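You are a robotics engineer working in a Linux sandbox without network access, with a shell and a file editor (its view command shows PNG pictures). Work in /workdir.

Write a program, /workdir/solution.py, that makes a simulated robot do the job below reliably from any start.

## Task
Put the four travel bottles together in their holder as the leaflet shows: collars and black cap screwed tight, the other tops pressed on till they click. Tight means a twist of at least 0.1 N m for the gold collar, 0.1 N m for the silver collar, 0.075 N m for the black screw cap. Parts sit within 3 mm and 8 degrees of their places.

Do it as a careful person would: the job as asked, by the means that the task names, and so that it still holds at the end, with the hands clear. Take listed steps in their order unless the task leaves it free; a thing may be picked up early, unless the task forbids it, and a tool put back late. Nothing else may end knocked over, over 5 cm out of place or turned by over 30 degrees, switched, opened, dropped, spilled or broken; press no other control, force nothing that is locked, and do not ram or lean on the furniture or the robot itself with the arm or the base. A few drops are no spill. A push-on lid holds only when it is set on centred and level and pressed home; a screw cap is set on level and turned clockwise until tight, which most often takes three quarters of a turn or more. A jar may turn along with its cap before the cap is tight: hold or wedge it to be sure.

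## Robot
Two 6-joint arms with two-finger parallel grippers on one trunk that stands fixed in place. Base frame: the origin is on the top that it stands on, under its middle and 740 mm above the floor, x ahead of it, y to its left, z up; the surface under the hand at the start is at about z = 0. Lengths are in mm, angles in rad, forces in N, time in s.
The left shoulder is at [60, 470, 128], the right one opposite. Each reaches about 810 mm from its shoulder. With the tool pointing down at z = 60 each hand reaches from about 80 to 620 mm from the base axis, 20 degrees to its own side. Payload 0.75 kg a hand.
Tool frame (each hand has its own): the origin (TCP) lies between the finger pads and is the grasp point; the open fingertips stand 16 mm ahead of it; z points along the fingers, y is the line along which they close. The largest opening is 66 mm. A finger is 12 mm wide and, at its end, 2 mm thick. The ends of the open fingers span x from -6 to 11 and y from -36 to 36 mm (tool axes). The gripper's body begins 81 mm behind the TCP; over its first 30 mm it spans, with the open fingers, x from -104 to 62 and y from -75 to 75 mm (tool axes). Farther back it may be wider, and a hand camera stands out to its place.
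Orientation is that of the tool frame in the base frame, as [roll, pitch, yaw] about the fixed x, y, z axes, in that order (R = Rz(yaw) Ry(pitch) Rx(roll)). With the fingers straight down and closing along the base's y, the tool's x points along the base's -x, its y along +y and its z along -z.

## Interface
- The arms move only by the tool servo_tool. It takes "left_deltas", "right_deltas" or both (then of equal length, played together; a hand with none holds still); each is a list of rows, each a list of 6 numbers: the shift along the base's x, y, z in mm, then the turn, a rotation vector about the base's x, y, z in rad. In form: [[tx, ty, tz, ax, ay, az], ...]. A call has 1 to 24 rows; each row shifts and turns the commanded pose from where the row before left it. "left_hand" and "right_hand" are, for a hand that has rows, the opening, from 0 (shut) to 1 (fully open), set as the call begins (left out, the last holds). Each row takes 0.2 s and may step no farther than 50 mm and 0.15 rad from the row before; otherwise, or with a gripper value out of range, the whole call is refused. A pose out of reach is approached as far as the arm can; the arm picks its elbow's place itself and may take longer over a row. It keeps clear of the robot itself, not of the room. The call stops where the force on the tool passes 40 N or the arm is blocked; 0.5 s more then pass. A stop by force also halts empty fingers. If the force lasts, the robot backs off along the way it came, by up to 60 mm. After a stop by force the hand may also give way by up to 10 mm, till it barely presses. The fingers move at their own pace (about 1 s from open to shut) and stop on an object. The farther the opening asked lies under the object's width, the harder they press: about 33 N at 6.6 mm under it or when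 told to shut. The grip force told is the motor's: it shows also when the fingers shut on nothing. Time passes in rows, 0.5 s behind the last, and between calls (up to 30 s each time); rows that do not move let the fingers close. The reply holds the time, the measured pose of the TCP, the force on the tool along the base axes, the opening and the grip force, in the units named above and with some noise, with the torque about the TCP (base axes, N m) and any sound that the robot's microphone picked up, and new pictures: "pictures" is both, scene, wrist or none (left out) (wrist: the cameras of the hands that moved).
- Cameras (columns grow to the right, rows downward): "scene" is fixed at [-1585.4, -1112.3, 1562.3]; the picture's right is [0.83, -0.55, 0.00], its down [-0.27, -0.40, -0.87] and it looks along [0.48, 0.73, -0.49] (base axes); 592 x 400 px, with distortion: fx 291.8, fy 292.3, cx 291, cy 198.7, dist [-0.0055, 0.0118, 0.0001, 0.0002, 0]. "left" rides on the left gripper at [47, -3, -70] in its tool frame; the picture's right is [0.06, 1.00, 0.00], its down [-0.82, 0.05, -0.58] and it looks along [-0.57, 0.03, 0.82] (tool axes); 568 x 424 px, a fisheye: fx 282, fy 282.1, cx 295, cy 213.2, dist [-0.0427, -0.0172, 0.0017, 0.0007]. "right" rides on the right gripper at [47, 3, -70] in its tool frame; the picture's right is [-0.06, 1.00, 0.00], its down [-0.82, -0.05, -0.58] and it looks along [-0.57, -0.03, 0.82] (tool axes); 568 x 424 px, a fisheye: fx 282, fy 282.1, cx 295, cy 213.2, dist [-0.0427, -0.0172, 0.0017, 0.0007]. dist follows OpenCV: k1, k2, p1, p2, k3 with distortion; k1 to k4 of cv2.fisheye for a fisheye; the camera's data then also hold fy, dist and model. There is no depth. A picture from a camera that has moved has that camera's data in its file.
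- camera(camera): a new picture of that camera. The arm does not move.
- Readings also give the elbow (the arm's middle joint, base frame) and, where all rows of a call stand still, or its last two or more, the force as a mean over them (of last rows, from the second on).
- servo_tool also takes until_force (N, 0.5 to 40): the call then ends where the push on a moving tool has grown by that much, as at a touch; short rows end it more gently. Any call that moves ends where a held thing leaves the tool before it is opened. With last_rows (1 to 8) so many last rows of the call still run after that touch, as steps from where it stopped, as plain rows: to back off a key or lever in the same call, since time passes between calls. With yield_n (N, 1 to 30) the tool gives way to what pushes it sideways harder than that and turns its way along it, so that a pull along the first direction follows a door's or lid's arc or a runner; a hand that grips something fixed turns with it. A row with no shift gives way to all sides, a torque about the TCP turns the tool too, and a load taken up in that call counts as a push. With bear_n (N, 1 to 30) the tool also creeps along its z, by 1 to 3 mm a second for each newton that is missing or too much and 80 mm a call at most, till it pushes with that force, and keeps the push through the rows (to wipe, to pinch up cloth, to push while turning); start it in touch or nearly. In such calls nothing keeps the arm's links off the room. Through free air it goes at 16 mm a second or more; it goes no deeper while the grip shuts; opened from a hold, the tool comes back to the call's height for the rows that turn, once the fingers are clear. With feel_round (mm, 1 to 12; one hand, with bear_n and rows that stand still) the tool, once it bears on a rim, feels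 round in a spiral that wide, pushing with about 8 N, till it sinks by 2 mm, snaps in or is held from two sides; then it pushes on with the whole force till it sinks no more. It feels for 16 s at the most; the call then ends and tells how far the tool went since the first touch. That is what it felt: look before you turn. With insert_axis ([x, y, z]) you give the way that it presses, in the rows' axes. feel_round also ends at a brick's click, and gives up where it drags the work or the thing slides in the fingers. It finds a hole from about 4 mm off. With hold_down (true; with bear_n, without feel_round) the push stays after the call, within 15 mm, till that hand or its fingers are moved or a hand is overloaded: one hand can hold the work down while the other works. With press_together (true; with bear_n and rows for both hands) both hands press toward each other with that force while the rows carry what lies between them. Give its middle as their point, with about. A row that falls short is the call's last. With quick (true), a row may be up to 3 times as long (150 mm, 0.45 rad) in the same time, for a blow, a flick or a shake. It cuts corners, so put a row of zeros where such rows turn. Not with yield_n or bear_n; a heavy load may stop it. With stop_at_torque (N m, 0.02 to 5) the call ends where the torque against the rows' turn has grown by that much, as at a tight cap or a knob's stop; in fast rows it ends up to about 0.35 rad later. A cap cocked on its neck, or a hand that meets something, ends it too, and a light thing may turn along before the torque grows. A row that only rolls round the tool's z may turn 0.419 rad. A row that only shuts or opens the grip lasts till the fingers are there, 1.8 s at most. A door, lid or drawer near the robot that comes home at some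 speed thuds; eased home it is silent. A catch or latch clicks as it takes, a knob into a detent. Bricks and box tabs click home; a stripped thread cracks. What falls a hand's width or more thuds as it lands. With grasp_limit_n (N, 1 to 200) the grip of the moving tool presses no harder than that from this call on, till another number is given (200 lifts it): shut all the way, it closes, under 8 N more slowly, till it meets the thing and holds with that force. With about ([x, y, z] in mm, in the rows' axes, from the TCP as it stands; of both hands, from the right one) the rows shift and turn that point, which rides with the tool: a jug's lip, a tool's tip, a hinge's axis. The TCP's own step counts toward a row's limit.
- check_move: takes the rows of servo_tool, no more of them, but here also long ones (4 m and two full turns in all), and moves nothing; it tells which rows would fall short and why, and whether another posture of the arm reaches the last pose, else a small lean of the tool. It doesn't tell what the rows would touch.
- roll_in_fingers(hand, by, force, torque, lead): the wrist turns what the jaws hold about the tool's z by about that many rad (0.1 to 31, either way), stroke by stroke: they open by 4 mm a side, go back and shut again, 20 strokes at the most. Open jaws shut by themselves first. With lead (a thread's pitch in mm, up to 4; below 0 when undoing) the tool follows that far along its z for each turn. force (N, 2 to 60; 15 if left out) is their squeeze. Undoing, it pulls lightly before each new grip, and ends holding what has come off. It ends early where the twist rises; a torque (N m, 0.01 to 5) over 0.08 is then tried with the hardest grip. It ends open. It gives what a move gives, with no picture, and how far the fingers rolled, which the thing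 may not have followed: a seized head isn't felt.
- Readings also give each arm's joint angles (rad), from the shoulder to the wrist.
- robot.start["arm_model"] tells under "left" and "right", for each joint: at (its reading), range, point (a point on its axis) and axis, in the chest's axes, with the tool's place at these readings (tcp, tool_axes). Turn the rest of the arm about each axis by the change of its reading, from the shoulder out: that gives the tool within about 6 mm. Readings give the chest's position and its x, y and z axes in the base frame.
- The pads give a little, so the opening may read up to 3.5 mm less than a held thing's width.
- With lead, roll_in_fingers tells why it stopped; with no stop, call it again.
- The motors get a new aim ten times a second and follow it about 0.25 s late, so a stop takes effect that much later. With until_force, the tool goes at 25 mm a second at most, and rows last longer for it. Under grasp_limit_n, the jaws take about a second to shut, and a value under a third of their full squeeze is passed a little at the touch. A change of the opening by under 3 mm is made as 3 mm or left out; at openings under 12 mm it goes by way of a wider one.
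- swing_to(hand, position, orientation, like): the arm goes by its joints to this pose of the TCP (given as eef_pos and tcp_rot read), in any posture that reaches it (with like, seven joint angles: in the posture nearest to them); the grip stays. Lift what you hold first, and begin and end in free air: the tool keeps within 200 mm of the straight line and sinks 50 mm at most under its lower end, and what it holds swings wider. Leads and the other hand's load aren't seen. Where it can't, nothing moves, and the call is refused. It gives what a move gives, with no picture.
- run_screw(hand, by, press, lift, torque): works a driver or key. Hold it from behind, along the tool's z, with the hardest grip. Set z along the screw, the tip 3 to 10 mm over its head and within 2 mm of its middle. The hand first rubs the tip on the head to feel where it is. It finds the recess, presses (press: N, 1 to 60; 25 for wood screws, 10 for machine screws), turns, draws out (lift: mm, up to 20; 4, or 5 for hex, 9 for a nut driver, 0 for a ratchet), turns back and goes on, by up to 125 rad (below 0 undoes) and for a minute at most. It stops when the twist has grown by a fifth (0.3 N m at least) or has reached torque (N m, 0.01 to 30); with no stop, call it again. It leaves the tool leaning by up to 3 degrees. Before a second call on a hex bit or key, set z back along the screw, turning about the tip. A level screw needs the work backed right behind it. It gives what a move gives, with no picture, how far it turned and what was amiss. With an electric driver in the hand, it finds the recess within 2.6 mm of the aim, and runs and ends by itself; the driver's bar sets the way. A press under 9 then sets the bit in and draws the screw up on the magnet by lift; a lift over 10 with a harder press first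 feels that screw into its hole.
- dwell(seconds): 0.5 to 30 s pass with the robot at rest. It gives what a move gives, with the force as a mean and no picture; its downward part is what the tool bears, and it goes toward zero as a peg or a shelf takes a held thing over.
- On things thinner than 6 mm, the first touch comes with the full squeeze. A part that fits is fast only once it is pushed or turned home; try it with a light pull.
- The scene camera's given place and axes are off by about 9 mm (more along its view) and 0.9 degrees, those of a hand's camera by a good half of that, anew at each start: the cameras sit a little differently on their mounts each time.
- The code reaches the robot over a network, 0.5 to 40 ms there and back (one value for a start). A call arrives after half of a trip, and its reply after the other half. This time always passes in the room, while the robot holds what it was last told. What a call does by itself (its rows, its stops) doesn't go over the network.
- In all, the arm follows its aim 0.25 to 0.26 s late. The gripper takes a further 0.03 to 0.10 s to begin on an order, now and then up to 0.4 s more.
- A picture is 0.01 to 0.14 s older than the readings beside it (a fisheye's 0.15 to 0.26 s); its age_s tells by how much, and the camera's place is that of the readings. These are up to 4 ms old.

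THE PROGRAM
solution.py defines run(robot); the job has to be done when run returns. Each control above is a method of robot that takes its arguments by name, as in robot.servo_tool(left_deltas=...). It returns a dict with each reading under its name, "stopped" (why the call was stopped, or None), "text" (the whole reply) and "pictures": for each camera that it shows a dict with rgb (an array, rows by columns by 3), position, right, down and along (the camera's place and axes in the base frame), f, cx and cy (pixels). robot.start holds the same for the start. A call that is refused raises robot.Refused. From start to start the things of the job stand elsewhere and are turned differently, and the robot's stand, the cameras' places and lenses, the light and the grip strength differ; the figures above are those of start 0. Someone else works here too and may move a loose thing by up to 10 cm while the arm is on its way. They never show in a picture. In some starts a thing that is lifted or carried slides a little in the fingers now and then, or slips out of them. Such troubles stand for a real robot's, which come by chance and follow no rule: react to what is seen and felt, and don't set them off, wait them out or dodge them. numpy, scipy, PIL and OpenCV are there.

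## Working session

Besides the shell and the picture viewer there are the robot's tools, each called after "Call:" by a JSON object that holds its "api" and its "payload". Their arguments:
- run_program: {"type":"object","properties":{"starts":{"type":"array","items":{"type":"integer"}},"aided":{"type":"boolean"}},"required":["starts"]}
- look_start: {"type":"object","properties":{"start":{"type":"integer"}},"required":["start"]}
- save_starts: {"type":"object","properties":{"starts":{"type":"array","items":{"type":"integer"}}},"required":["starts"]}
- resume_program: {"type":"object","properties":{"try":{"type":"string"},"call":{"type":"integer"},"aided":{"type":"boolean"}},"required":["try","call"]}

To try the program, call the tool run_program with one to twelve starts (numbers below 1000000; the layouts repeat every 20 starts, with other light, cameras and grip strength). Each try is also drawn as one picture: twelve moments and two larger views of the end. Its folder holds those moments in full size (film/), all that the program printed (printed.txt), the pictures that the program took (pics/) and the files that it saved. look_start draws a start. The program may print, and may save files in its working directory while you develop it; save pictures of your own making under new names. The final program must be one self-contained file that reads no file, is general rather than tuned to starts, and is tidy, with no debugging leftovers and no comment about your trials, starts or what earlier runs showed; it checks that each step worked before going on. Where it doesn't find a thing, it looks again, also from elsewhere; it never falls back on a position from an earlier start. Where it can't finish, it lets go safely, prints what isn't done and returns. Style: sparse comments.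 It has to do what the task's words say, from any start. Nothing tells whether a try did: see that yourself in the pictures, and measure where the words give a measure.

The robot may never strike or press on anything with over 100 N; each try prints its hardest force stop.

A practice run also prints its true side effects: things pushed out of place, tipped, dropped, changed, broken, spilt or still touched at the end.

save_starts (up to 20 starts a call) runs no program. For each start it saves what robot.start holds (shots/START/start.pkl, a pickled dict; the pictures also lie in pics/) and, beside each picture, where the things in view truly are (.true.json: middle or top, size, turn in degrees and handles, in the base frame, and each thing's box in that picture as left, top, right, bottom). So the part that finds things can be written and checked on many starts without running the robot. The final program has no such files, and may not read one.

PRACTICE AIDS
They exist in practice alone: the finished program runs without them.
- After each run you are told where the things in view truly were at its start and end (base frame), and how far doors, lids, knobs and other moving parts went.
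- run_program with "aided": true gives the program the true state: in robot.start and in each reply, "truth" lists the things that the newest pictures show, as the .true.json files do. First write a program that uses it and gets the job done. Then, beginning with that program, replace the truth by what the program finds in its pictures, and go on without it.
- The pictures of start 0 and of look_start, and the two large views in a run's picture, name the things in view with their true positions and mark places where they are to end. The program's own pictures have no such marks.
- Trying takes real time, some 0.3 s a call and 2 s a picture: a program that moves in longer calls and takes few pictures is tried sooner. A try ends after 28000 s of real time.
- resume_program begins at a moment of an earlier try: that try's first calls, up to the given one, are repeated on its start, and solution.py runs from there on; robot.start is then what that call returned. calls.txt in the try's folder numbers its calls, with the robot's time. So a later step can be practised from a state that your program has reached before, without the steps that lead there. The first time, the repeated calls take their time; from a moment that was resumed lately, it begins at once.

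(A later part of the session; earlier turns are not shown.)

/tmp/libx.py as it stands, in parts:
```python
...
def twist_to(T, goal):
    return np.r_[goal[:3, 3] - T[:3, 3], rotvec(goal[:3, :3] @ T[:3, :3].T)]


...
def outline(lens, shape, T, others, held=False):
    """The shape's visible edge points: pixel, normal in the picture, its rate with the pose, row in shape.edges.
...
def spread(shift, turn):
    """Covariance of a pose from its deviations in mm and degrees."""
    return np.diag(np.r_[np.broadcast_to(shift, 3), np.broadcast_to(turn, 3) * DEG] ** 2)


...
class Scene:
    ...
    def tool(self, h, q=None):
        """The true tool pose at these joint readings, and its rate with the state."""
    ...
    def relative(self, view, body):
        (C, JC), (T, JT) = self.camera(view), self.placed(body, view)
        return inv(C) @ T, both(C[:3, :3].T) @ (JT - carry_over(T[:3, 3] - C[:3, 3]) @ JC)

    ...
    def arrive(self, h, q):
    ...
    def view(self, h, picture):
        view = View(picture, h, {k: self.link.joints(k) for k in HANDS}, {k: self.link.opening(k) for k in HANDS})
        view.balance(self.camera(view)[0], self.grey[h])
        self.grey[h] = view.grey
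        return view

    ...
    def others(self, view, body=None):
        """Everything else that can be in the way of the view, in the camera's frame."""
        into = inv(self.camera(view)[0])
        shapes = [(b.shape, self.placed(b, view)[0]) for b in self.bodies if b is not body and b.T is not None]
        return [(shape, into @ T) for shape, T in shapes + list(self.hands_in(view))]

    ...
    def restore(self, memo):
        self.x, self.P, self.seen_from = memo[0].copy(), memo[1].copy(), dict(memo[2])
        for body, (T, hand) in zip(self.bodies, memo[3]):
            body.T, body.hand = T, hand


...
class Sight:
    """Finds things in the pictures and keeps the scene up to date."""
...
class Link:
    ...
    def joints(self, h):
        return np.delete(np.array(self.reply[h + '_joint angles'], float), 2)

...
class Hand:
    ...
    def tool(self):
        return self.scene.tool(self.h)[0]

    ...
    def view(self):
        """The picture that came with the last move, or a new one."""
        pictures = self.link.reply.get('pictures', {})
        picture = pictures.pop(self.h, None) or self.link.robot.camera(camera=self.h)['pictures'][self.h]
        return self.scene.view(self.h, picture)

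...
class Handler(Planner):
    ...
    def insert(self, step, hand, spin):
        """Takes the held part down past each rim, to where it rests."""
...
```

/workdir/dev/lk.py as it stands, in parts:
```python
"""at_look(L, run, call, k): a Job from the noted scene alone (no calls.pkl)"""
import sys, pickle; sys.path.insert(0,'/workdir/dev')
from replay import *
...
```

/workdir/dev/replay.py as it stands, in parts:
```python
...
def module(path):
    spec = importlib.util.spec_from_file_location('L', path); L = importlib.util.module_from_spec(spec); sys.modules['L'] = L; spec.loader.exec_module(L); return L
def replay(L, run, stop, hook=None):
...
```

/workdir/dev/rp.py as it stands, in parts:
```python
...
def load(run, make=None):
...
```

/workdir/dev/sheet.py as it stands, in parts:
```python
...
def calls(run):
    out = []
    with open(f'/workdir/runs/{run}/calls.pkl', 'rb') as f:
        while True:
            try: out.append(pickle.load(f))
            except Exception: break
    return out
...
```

View /tmp/o.png

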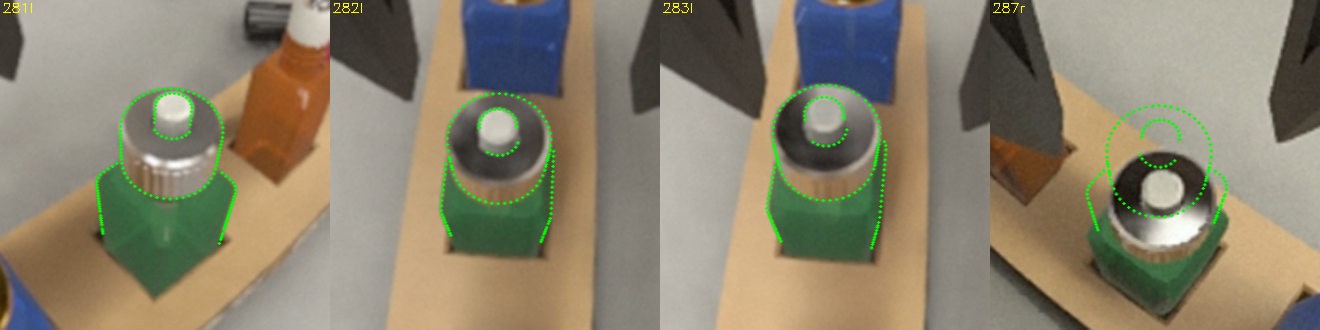

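```bash
cd /workdir; cat > /tmp/k2.py <<'E'
import sys; sys.path.insert(0,'/workdir/dev')
from replay import *
import glob, os
no,srcno=sys.argv[1:3]
src='\n\n'.join(open(f).read() for f in sorted(glob.glob('/tmp/src_%s/*.py'%srcno))); open(f'/tmp/lib{no}.py','w').write(src)
L=module(f'/tmp/lib{no}.py'); f0=L.Sight.track; rows=[]
def track(s,view,body,image=None,leeway=None,least=.55):
    a=s.scene.tool(view.h,view.joints[view.h])[0]; r=f0(s,view,body,image,leeway,least)
    if body.name in('holder','rack') and tp[0].n>26 and r.count>40:
        rows.append((run,tp[0].n,view.h[0],body.name,r.taken,r.quality,r.count,r.surprise,view.joints[view.h].copy(),L.twist_to(a,s.scene.tool(view.h,view.joints[view.h])[0])))
    return r
L.Sight.track=track
for d in sorted(glob.glob(f'/workdir/runs/{no}_*')):
    run=os.path.basename(d); tp=[]
    if run in('041_start292','041_start296'): continue
    replay(L,run,999,tp.append); pickle.dump(rows,open(f'/tmp/hold{no}.pkl','wb'))
E
export OMP_NUM_THREADS=1; python /tmp/k2.py 041 041 > /tmp/k2a.txt 2>&1 & python /tmp/k2.py 052 042 > /tmp/k2b.txt 2>&1; wait; cat /tmp/k2?.txt
```

```text
Still running in the background as job /tmp/bash_jobs.1000/46688705d0b5 (pid 10899).
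```

```bash
cd /workdir; cat /tmp/k2?.txt; python - <<'E'
import pickle, numpy as np
np.set_printoptions(precision=2,suppress=True,linewidth=200)
R=pickle.load(open('/tmp/hold041.pkl','rb'))+pickle.load(open('/tmp/hold052.pkl','rb'))
for name in('holder','rack'):
    H=[r for r in R if r[3]==name]
    print(name,len(H),'untaken',sum(not r[4] for r in H),'q',np.percentile([r[5] for r in H],[.5,2,10,50]),'surprise',np.percentile([r[7] for r in H],[50,90,99,99.8]))
for r in R:
    if r[3]=='holder' and (not r[4] or r[7]>16): print(r[0],r[1],r[2],r[4],'%.2f'%r[5],r[6],'%.0f'%r[7],r[8],r[9][:3].round(1))
E
```

```text
holder 2192 untaken 10 q [0.58 0.78 0.9  0.95] surprise [ 1.13  3.17  8.1  12.66]
rack 617 untaken 8 q [0.53 0.57 0.67 0.85] surprise [ 1.94  6.06 17.04 30.28]
041_start298 57 r False 0.49 171 10 [ 1.27  0.29  1.55 -0.05  1.32  0.38] [0. 0. 0.]
041_start298 129 r False 0.50 109 6 [0.88 0.54 1.46 0.85 1.73 0.88] [0. 0. 0.]
041_start298 240 r False 0.44 107 0 [ 1.11  0.55  1.43 -0.06  1.18 -0.04] [0. 0. 0.]
041_start298 335 r False 0.45 108 3 [ 0.89  0.53  1.48  0.84  1.68 -2.27] [0. 0. 0.]
041_start298 338 r False 0.55 116 2 [ 0.89  0.56  1.48  0.82  1.67 -2.29] [0. 0. 0.]
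041_start298 419 r False 0.46 158 13 [ 1.27  0.28  1.52 -0.05  1.36  1.15] [0. 0. 0.]
041_start300 282 l False 0.74 159 51 [1.1  0.9  0.46 0.16 1.78 2.65] [0. 0. 0.]
041_start300 283 l False 0.00 127 0 [1.11 0.96 0.41 0.15 1.8  2.65] [0. 0. 0.]
052_start463 97 l False 0.43 141 1 [0.66 0.42 1.5  0.56 1.71 0.87] [0. 0. 0.]
052_start463 507 l False 0.39 103 0 [ 0.73  0.64  1.24  0.68  1.78 -2.17] [0. 0. 0.]
052_start483 41 l True 0.93 228 19 [ 1.26  0.74  0.92 -0.04  1.46 -0.16] [ 0.5 -1.4  1.2]
052_start487 400 r True 0.92 136 27 [ 1.05  0.41  1.31 -0.03  1.44 -2.84] [-1.  -2.9 -0.5]
052_start487 401 r True 0.94 142 16 [ 1.05  0.41  1.33 -0.03  1.42 -2.85] [-1.   0.7 -0.4]
```

```bash
cd /workdir; python - <<'E'
import sys; sys.path.insert(0,'dev')
from sheet import calls
import numpy as np
np.set_printoptions(precision=3,suppress=True,linewidth=200)
for run,ids in(('041_start300',(281,282,283)),('052_start487',(400,401))):
    C=calls(run)
    for i in ids:
        n,k,r=C[i]; h='left' if 'left_deltas' in k else 'right'; D=np.array(k[h+'_deltas'])
        print(i,n,len(D),'dt %.2f'%(r['time_s']-C[i-1][2]['time_s']),r['stopped'],r[h+'_joint angles'],r[h+'_ft_force'],r[h+'_moment'],[p.get('age_s') for p in r['pictures'].values()]); print(D[-5:])
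E
grep "^28[1-4]" runs/041_start300/ctl.txt | cut -c1-150; grep "^40[01]" runs/052_start487/ctl.txt | cut -c1-150; sed -n '/^class Arm/,$p' src/e_arm.py
```

```text
281 servo_tool 6 dt 1.80 None [1.138, 0.579, 0.0, 1.077, 0.066, 1.234, 0.344] [-0.3, -1.3, -5.1] [-0.1, -0.09, 0.1] [0.219]
[[-0.5    0.5   11.6   -0.001  0.    -0.005]
 [-0.3    0.3    8.3   -0.     0.    -0.004]
 [ 2.5    1.3    3.9   -0.     0.     0.003]
 [-0.1    0.1    1.4   -0.     0.    -0.001]
 [ 0.     0.     0.     0.     0.     0.   ]]
282 servo_tool 23 dt 5.40 None [1.103, 0.901, 0.0, 0.461, 0.164, 1.777, 2.651] [-9.7, 17.7, -3.2] [-0.05, -0.1, -0.08] [0.211]
[[-0.2    0.6   -0.     0.013  0.012  0.06 ]
 [-0.1    0.3   -0.     0.007  0.006  0.034]
 [-0.     0.2   -0.     0.003  0.003  0.016]
 [-0.1    0.    -0.     0.001  0.001  0.005]
 [ 0.     0.     0.     0.     0.     0.   ]]
283 servo_tool 5 dt 1.60 None [1.115, 0.956, 0.0, 0.408, 0.152, 1.803, 2.653] [-6.8, 16.1, -3.3] [-0.03, 0.03, -0.13] [0.215]
[[-6.8   -3.9   -6.     0.014 -0.001 -0.017]
 [-1.3   -1.6   -6.5    0.013  0.001 -0.005]
 [-0.6   -0.7   -3.2    0.006  0.    -0.003]
 [-0.3   -0.3   -1.1    0.002  0.    -0.001]
 [ 0.     0.     0.     0.     0.     0.   ]]
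400 servo_tool 10 dt 2.50 None [1.054, 0.41, 0.0, 1.314, -0.03, 1.442, -2.84] [1.4, 0.8, 2.1] [-0.06, 0.15, -0.15] [0.22]
[[-5.2    7.6   -4.1   -0.002  0.001  0.065]
 [-3.     4.2   -2.3   -0.001  0.     0.036]
 [-1.5    2.    -1.1   -0.     0.     0.017]
 [-0.5    0.7   -0.4   -0.     0.     0.006]
 [ 0.     0.     0.     0.     0.     0.   ]]
401 servo_tool 4 dt 1.40 None [1.052, 0.415, 0.0, 1.333, -0.028, 1.415, -2.848] [-0.1, 1.5, 3.9] [-0.16, -0.01, -0.11] [0.232]
[[ 3.7   -3.8   -8.9   -0.003  0.01  -0.004]
 [ 0.1    0.3   -2.7    0.001  0.002  0.004]
 [ 0.     0.1   -1.     0.001  0.001  0.001]
 [ 0.     0.     0.     0.     0.     0.   ]]
281 l 5 1 mv [ -1 -20 -83   4 102 -11] err [-1  2  3  3 -1 -1] mm [-0.1  0.3 -2.2] lead [ -4 -12  -9   0   2  -4] play [ 5.1 10.1  6.9  1.7  1.6  4.2]
282 l 22 1 mv [ -35  309 -581   97  518 2305] err [  0  13 -35   1  25   2] mm [-0.2 -0.   3.2] lead [-5 12 -4  0 -2  5] play [ 5.1 10.1  6.9  1.6  1.
283 l 4 1 mv [ 14  76 -84 -12  42   3] err [ -2 -21  31   0 -16  -1] mm [0.6 1.1 2.8] lead [  6  16 -11  -2   3   3] play [ 5.3 10.2  6.6  1.7  1.4  4
400 r 33 1 mv [ 1110   967  -653   -29  -276 -2785] err [ 2  2 -7 -1 -1  1] mm [0.3 2.  0.8] lead [ 6  9 -2 -1 -1 -6] play [6.1 9.9 6.7 1.7 2.  6.3]
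401 r 3 1 mv [ -3   7  21   8 -29 -17] err [ 1 -2 -2 -6  2  9] mm [ 0.6 -0.2  1.6] lead [ -7  11   8   6  -3 -13] play [6.2 9.9 6.7 1.9 2.  6.5]
class Arm:
    """Joint-space control. The aim leads each joint by its sag and by its frictional play, both learnt on the way."""
    COMMAND, PLAY, SAG, REST = slice(0, 6), slice(6, 12), slice(12, 18), slice(18, 24)

    def __init__(self, link, h):
        self.link, self.h, self.unsent = link, h, np.zeros(3)
        self.x = np.r_[np.zeros(6), 4.5, 11, 8.5, 2.5, 2.5, 4.5, 0, 3, 2.2, 20, 15, 0, np.zeros(6)] / 1000
        self.P = np.diag(np.r_[np.zeros(6), 1.5, 3, 3, 1.5, 1.5, 1.5, 0, .7, 1, 10, 12, 0, np.full(6, 2)] ** 2) / 1e6
        self.forget_aim()

    @property
    def q(self):
        return self.link.joints(self.h)

    @property
    def play(self):
        return np.maximum(self.x[self.PLAY], .001)

    @property
    def bearing(self):
        return self.link.reply[self.h + '_ft_force'][2] > 11.5

    def sag(self, q):
        return self.x[self.SAG] * gravity_load(self.h, q) + self.x[self.REST]

    @property
    def lead(self):
        return self.aim - self.q + self.sag(self.q)

    def forget_aim(self):
        self.aim = self.q - self.sag(self.q)
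        self.P[self.COMMAND], self.P[:, self.COMMAND] = 0, 0
        self.P[self.COMMAND, self.COMMAND] = spread(5, 1)

    def row(self, step):
        """The robot takes shifts in tenths of a millimetre, so what is left over goes into the next row."""
        shift = self.unsent + step[:3]
        self.unsent = shift - shift.round(1)
        return np.r_[shift.round(1), step[3:]].tolist()

    def send(self, aims, still=1, opening=None, pictures='none', **options):
        """Plays the aims as rows; false if the robot broke off."""
        rows, last = [], fk(self.h, self.aim)
        for aim in aims:
            T = fk(self.h, aim)
            step = twist_to(last, T)
            n = int(in_rows(step) / 1.02) + 1
            rows += [self.row(step / n) for _ in range(n)]
            last, self.aim = T, aim
        rows += [[0.] * 6] * still
        if opening is not None:
            options[self.h + '_hand'] = min(1., opening / STROKE)
        for k in range(0, len(rows), 24):
            reply = self.link.call('servo_tool', **{self.h + '_deltas': rows[k:k + 24]}, **options,
                                   pictures=pictures if k + 24 >= len(rows) else 'none')
            if reply['stopped'] or 'as far as the arm can' in reply['text']:
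                self.forget_aim()
                return False
        return True

    def follow(self, path, free=True, **options):
        """Takes the joints through `path`; `free` tells that nothing is touched on the way."""
        start, play = self.q, self.play
        lead, turned, aims = np.zeros(6), start, []
        for q in path:
            going = abs(q - turned) > .6 * TICK
            lead = np.where(going, np.sign(q - turned) * play, lead)
            turned = np.where(going, q, turned)
            aims.append(q - self.sag(q) + lead)
        if not self.send(aims, **options):
            return False
        if free and not self.bearing:
            self.learn(self.q - start, lead)
        return True

    def learn(self, moved, lead):
        kept = math.exp(-norm(moved) / .5 - .03)
        self.x[self.REST] *= kept
        self.P[self.REST] *= kept
        self.P[:, self.REST] *= kept
        self.P[self.REST, self.REST] += np.eye(6) * (1 - kept ** 2) * .002 ** 2
        self.P[self.COMMAND, self.COMMAND] += spread(.06, .01)
        slid = (abs(moved) > 1.5 * TICK) & (moved * lead > 0)
        side = np.sign(np.where(slid, lead, self.lead))
        mixed = np.eye(6)
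        mixed[3:, 3:] = fk(self.h, self.aim)[:3, :3]
        rates = np.linalg.solve(jacobian(self.h, self.aim), mixed)
        H = np.c_[rates, -np.diag(side), np.diag(gravity_load(self.h, self.q)), np.eye(6)]
        sigma = np.hypot(JITTER, .3 * self.play * ramp(norm(moved), .03, .3))
        sigma[~slid & (abs(self.lead) < self.play + JITTER)] = 1
        gain = self.P @ H.T @ np.linalg.inv(H @ self.P @ H.T + np.diag(sigma ** 2))
        step = gain @ (side * self.play - self.lead)
        self.P -= gain @ H @ self.P
        self.x[6:] += step[6:]
        self.aim = self.aim + rates @ step[:6]

    def paced_along(self, postures, speed):
        """The posture after each row on the line through the postures, at `speed` times the longest row."""
        postures = np.array([self.q, *postures])
        poses = [fk(self.h, q) for q in postures]
        way = np.cumsum([0] + [in_rows(twist_to(a, b)) + 1e-6 for a, b in zip(poses, poses[1:])])
        at = paced(way[-1], speed) * way[-1]
        return np.array([np.interp(at, way, column) for column in postures.T]).T

    def run(self, postures, speed, **options):
        return self.follow(self.paced_along(postures, speed), **options)
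```

```bash
cd /workdir; cat > /tmp/k3.py <<'E'
import sys; sys.path.insert(0,'/workdir/dev')
from at import *
import cv2
L=module('/tmp/lib041.py'); tp=[]; f0=L.Sight.track; tiles=[]
def track(s,view,body,image=None,leeway=None,least=.55):
    if tp[0].n>=282:
        sc=s.scene
        if body.name=='holder':
            memo=sc.memo(); sc.arrive(view.h,view.joints[view.h]); a=sc.tool(view.h)[0]; i=sc.at[view.h].start+22
            im=view.rgb.copy(); uv=L.outline(view.lens,body.shape,sc.relative(view,body)[0],sc.others(view,body))[0]
            for u in uv: cv2.circle(im,tuple(u.round().astype(int)),0,(0,255,0),-1)
            tiles.append(im)
            sc.P[i:i+6,i:i+6]+=L.spread(4,1.5); r=f0(s,view,body,image); w=L.twist_to(a,sc.tool(view.h)[0])
            print(tp[0].n,r.taken,r.quality,r.count,r.surprise,w[:3],np.degrees(w[3:]),'tool',w[:3]@a[:3,:3],np.degrees(w[3:]@a[:3,:3])); sc.restore(memo)
        least=2
    return f0(s,view,body,image,leeway,least)
L.Sight.track=track
replay(L,'041_start300',283,tp.append)
cv2.imwrite('/tmp/t.png',np.hstack(tiles)[...,::-1])
E
python /tmp/k3.py
```

```text
282 True 0.8233198442802064 178 3.873009204095794 [ 4.91  5.4  -0.83] [ 0.15 -0.03  1.19] tool [-5.39 -4.91  0.85] [ 0.02 -0.15 -1.19]
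diverged at 283
283 True 0.7221332296217132 161 11.6821890795578 [8.92 8.62 1.06] [ 0.33 -1.35  1.88] tool [-8.71 -8.87 -0.77] [ 1.28 -0.33 -1.93]
```

View /tmp/t.png

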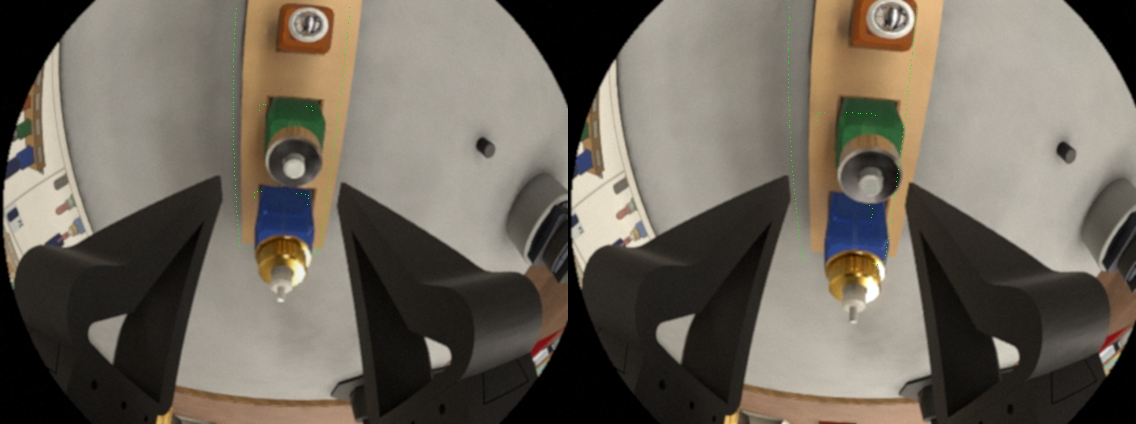

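```bash
cd /workdir && wc -l src/*.py && cat src/j_handle.py
```

```text
   156 src/a_geo.py
   107 src/b_shapes.py
    70 src/b_things.py
   203 src/c_view.py
   198 src/d_scene.py
    87 src/d_search.py
   278 src/d_sight.py
   164 src/e_arm.py
    69 src/f_room.py
   142 src/g_hand.py
    68 src/h_desk.py
   202 src/i_plan.py
   233 src/j_handle.py
   293 src/k_job.py
  2270 total
# ---------------------------------------------------------------- handling one part

PECKS = (0, 0), (0, 0), (1, 0), (-1, 0), (0, 1), (0, -1), (2, 0), (-2, 0), (0, 2), (0, -2), (3, 0), (-3, 0)
FULL_TURN, TIGHT = 10., .1


class Handler(Planner):
    grip, bumped = None, False

    def leeways(self, part):
        """How far the part may have moved unnoticed: likely, and at most."""
        if part.hand:
            doubt = part.doubt(part.T, (2, .3, 2), (.7, 6 if self.bumped else 1.2, 3 * part.square), PAD)
        elif part.on is self.sight.holder:
            doubt = spread((.7, .7, .3), (1.2, 1.2, 2))
        elif part.on is self.sight.rack:
            doubt = part.doubt(part.T, (1, 1, 2), (1, 1, 0))
        elif part.on:
            return [spread((.2, .2, 1.5), 0)]
        else:
            doubt = part.doubt(part.T, (2, 2, .2), (0, 0, 5 * (part.square or part.stance == LYING)))
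        return doubt, 9 * doubt

    def observe(self, view, *focus):
        """Updates the scene from the view; tells which of the parts in focus were seen."""
        sight, image, eye = self.sight, view.image(), self.scene.camera(view)[0][:3, 3]
        if view.openings[view.h] > STROKE - .5:
            sight.track(view, self.scene.jaws[view.h], image)
        for body in (sight.holder, sight.rack):
            if body.T is not None and norm(body.T[:3, 3] - eye) < 330:
                sight.track(view, body, image)
        return [any(sight.track(view, part, image, leeway, least).taken
                    for leeway, least in zip(self.leeways(part), (.5, .6))) for part in focus]

    def stack(self, step):
        """The step's bottle and what is on it."""
        return [p for p in self.parts.values() if p.on and (step.bottle or step.name) in (p.name, p.on.name)]

    def watch(self, step, view):
        """Observes the step's part along with what it goes onto; true if the part was seen."""
        part, eye = self.parts[step.name], self.scene.camera(view)[0][:3, 3]
        near = [p for p in self.stack(step) if p is not part and norm(p.middle - eye) < 220]
        return self.observe(view, *near, part)[-1]

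    def jostled(self, step):
        """A touched bottle may have shifted in its pocket."""
        bottle = self.parts[step.bottle or step.name]
        if bottle.on:
            self.sight.loosen(bottle, spread((.6, .6, 0), (0, 0, 1)))

    def hover(self, hand, tool, least, opening):
        """The lowest posture above the tool pose that has room all round."""
        found = None
        for z in range(int(least), int(least) + 100, 12):
            q = self.scene.joints_for(hand.h, shifted(tool, z * UP))
            found = found if q is None else q
            if q is None or hand.gap_at(q, opening) > 11:
                break
        if found is None:
            raise Trouble('out of reach')
        return found

    def roomy(self, part, tool, most=18):
        """The widest opening, up to that much over the part's width, that leaves the fingers room."""
        widths = np.minimum(STROKE, self.grip.width + np.arange(most, 7, -10 / 3))
        return next((w for w in widths if self.room.gap(tool, w, [part], floor=6) > 3), widths[-1])

    def check_hold(self, hand):
        if not self.grip.holds(hand.opening, 1):
            raise Trouble('not in the fingers')

    def come_to(self, step, h, grip, spin, opening=None):
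        """Brings the hand over the part, looking as it goes. Gives the hand, its goal, and whether the part showed."""
        part, hand, self.grip = self.parts[step.name], self.use(h), grip

        def goal(z=0.):
            tool = part.T @ pose(rz(spin)) @ inv(grip.T)
            lowest = apply(tool, fingers_apart(2 * grip.width))[:, 2].min()
            return shifted(tool, (z + max(0, .5 - lowest)) * UP)

        planned, opening = goal(), opening or self.roomy(part, goal())
        hand.travel(self.hover(hand, planned, 30, opening), opening, look=True)
        for height in (part.height - grip.at + 9 if part.stance == UPRIGHT else part.width / 2 + 10, None):
            seen = self.watch(step, hand.view())
            if not seen and not height and part.on is not self.base(step):
                raise Lost(part)
            if norm(twist_to(planned, goal()) / [9, 9, 9, .25, .25, .25]) > 1:
                raise Trouble('not as it was')
            if height:
                hand.move(goal(height), look=True)
        return hand, goal, seen

    def take(self, step, h, grip, spin):
        part, (hand, goal, _) = self.parts[step.name], self.come_to(step, h, grip, spin)
        opening = hand.opening
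        hand.ease(goal(), speed=.2)
        hand.settle(goal())
        if hand.miss(goal(), PAD)[2] > -4.5:
            hand.grip(0, 6)
        if not grip.holds(hand.opening):
            hand.grip(opening)
            hand.rise(40)
            raise Lost(part) if part.on is self.base(step) and not self.in_place(step) else Trouble('missed')
        self.scene.put_in_hand(part, h, 0.)
        self.sight.loosen(part, part.doubt(part.T, (.3, 1.5, .3), (2, 1, 1), PAD))
        heights = (grip.at,) if abs(grip.T[1, 2]) > .5 else (grip.at - 10, grip.at + 10)
        self.scene.know(part, np.array([carry_over(z * part.T[:3, 2])[1] for z in heights]),
                        -np.array([apply(part.T, [0, 0, z])[1] for z in heights]), [.3] * len(heights))
        part.on, self.bumped = None, False
        return hand

    def release(self, part, hand):
        """Opens wide, since a thin wall can cling to a finger."""
        hand.push(0, 1)
        hand.grip(self.roomy(part, hand.tool, 48), 2)
        self.scene.let_go(part, 0.)

    def set_down(self, part, hand, T):
        """A part that wouldn't fit may lie otherwise than was thought, so it has to be found afresh."""
        def goal(z):
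            return shifted(T @ inv(part.T), z * UP)

        hand.travel(self.hover(hand, goal(0), 20, hand.opening), look=True)
        self.check_hold(hand)
        self.observe(hand.view(), part)
        hand.move(goal(4))
        hand.ease(goal(0), free=False)
        hand.push(4, 2)
        self.check_hold(hand)
        self.release(part, hand)
        self.scene.put(part, T, part.doubt(T, (3, 3, .2), (.2, .2, 4)))
        hand.rise(40, look=True)
        if part.tries and part.name in ENDS_ALIKE or not self.observe(hand.view(), part)[0]:
            raise Lost(part)
        part.tries = 0

    def sunk(self, hand, goal, point=PAD):
        """Whether the held part gets below the goal, if need be with a light push."""
        if hand.miss(goal, point)[2] < 0:
            hand.push(5, 3)
        return hand.miss(goal, point)[2] >= 0

    def peck(self, step, hand, goal, gate, ahead, across):
        """Aims the held part a little aside and lowers it; false where it lands on the rim."""
        part, left = self.parts[step.name], unit(hand.tool[:3, 1] * [1, 1, 0])
        point = apply(part.T, [0, 0, min(step.gates[0] - gate, self.grip.at)])
        aside = across * left + ahead * cross(left, UP)
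        depth = max(gate - 7, step.rest - 2 * (not step.shallow))
        for _ in range(6 if step.shallow else 1):
            hand.ease(shifted(goal(gate + 4), aside), point, .2, look=True, free=False)
            self.check_hold(hand)
            self.watch(step, hand.view())
            hand.settle(shifted(goal(gate + 4), aside), point, .9, 2)
            hand.ease(shifted(goal(depth), aside), point, .1, free=False)
            if norm(hand.miss(shifted(goal(depth), aside), point)[:2]) < .8:
                break
        self.jostled(step)
        self.bumped = not self.sunk(hand, goal(max(gate - 4, step.rest + 3)), point)
        return not self.bumped

    def insert(self, step, hand, spin):
        """Takes the held part down past each rim, to where it rests."""
        part = self.parts[step.name]

        def goal(z):
            return shifted(self.target(step) @ pose(rz(spin)) @ inv(part.T), z * UP)

        hand.travel(self.hover(hand, goal(0), step.gates[0] + 18, hand.opening), look=True)
        self.check_hold(hand)
        self.watch(step, hand.view())
        self.link.heard = ''
        if all(any(self.peck(step, hand, goal, gate, *aside) for aside in PECKS) for gate in step.gates):
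            if step.shallow:
                hand.push(6, 3)
            else:
                hand.rise(hand.miss(goal(step.rest - 2), PAD)[2], speed=.12, free=False)
            if self.sunk(hand, goal(step.rest + 2)) or self.sunk(hand, goal(step.rest + 5)):
                return
        hand.rise(hand.miss(goal(step.gates[0] + 15), PAD)[2], speed=.2, free=False)
        raise Trouble('will not go in')

    def press(self, hand, forces, travel):
        """Bears down harder and harder till the part clicks, or the hand has sunk that far."""
        lowest = hand.tool[2, 3] - travel
        for force in forces:
            if 'snap' in self.link.heard or hand.tool[2, 3] < lowest or not hand.push(force, 3):
                break
        return 'snap' in self.link.heard

    def stroke(self, step, hand):
        """Turns the gripped part by small steps as far as the wrist goes; true once the twist shows it is tight."""
        part, side, gripped = self.parts[step.name], SIDE[hand.h], hand.opening
        twists, over, line = part.twists, 0, hand.arm.q
        while side * hand.arm.q[5] < 2.7 and hand.opening > gripped - 1.5:
            running = np.median(twists) if len(twists) > 3 else .15
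            roll = .06 if twists and twists[-1] > running + .06 else .2
            if not hand.push(4, 2, roll, line, still=0):
                break
            part.turned += roll
            twists.append(self.link.reply[hand.h + '_moment'][2])
            excess = twists[-1] - running - TIGHT
            over = over + 1 + (excess > .06) if excess > .01 else 0
            if over >= 4:
                hand.push(0, 1, -.05)
                part.stalls += 1
                return part.turned > .7 * FULL_TURN or part.stalls > 2
        return False

    def seat(self, step):
        """Notes the part as sitting on its place."""
        part, base = self.parts[step.name], self.base(step)
        turn = round(math.atan2(*(inv(base.T) @ part.T)[1::-1, 0]) / (math.pi / 2)) * math.pi / 2
        above = 0 if part.fast else step.rest * max(0, 1 - part.turned / FULL_TURN)
        noise = spread((.6, .6, .1), (.2, .2, 2)) if part.square else spread((.3, .3, 1), (.5, .5, 0))
        self.scene.put_on(part, base, inv(base.T) @ self.target(step) @ pose(rz(turn), above * UP), noise)
        part.on = base

    def in_place(self, step):
        """Looks for the part on its place from the side."""
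        view = self.look_at(self.parts[step.name].middle, np.arange(-90, 91, 30) * DEG)
        return bool(view) and self.watch(step, view)

    def leave(self, step, hand):
        """Lets go of the part on its place, and looks how it sits."""
        part = self.parts[step.name]
        if part.hand:
            self.release(part, hand)
        self.seat(step)
        self.jostled(step)
        hand.rise(35, look=True)
        attached = step.screwed or part.pinched.any() or 'snap' in self.link.heard
        if not (self.watch(step, hand.view()) or attached or self.in_place(step)):
            raise Lost(part)
```

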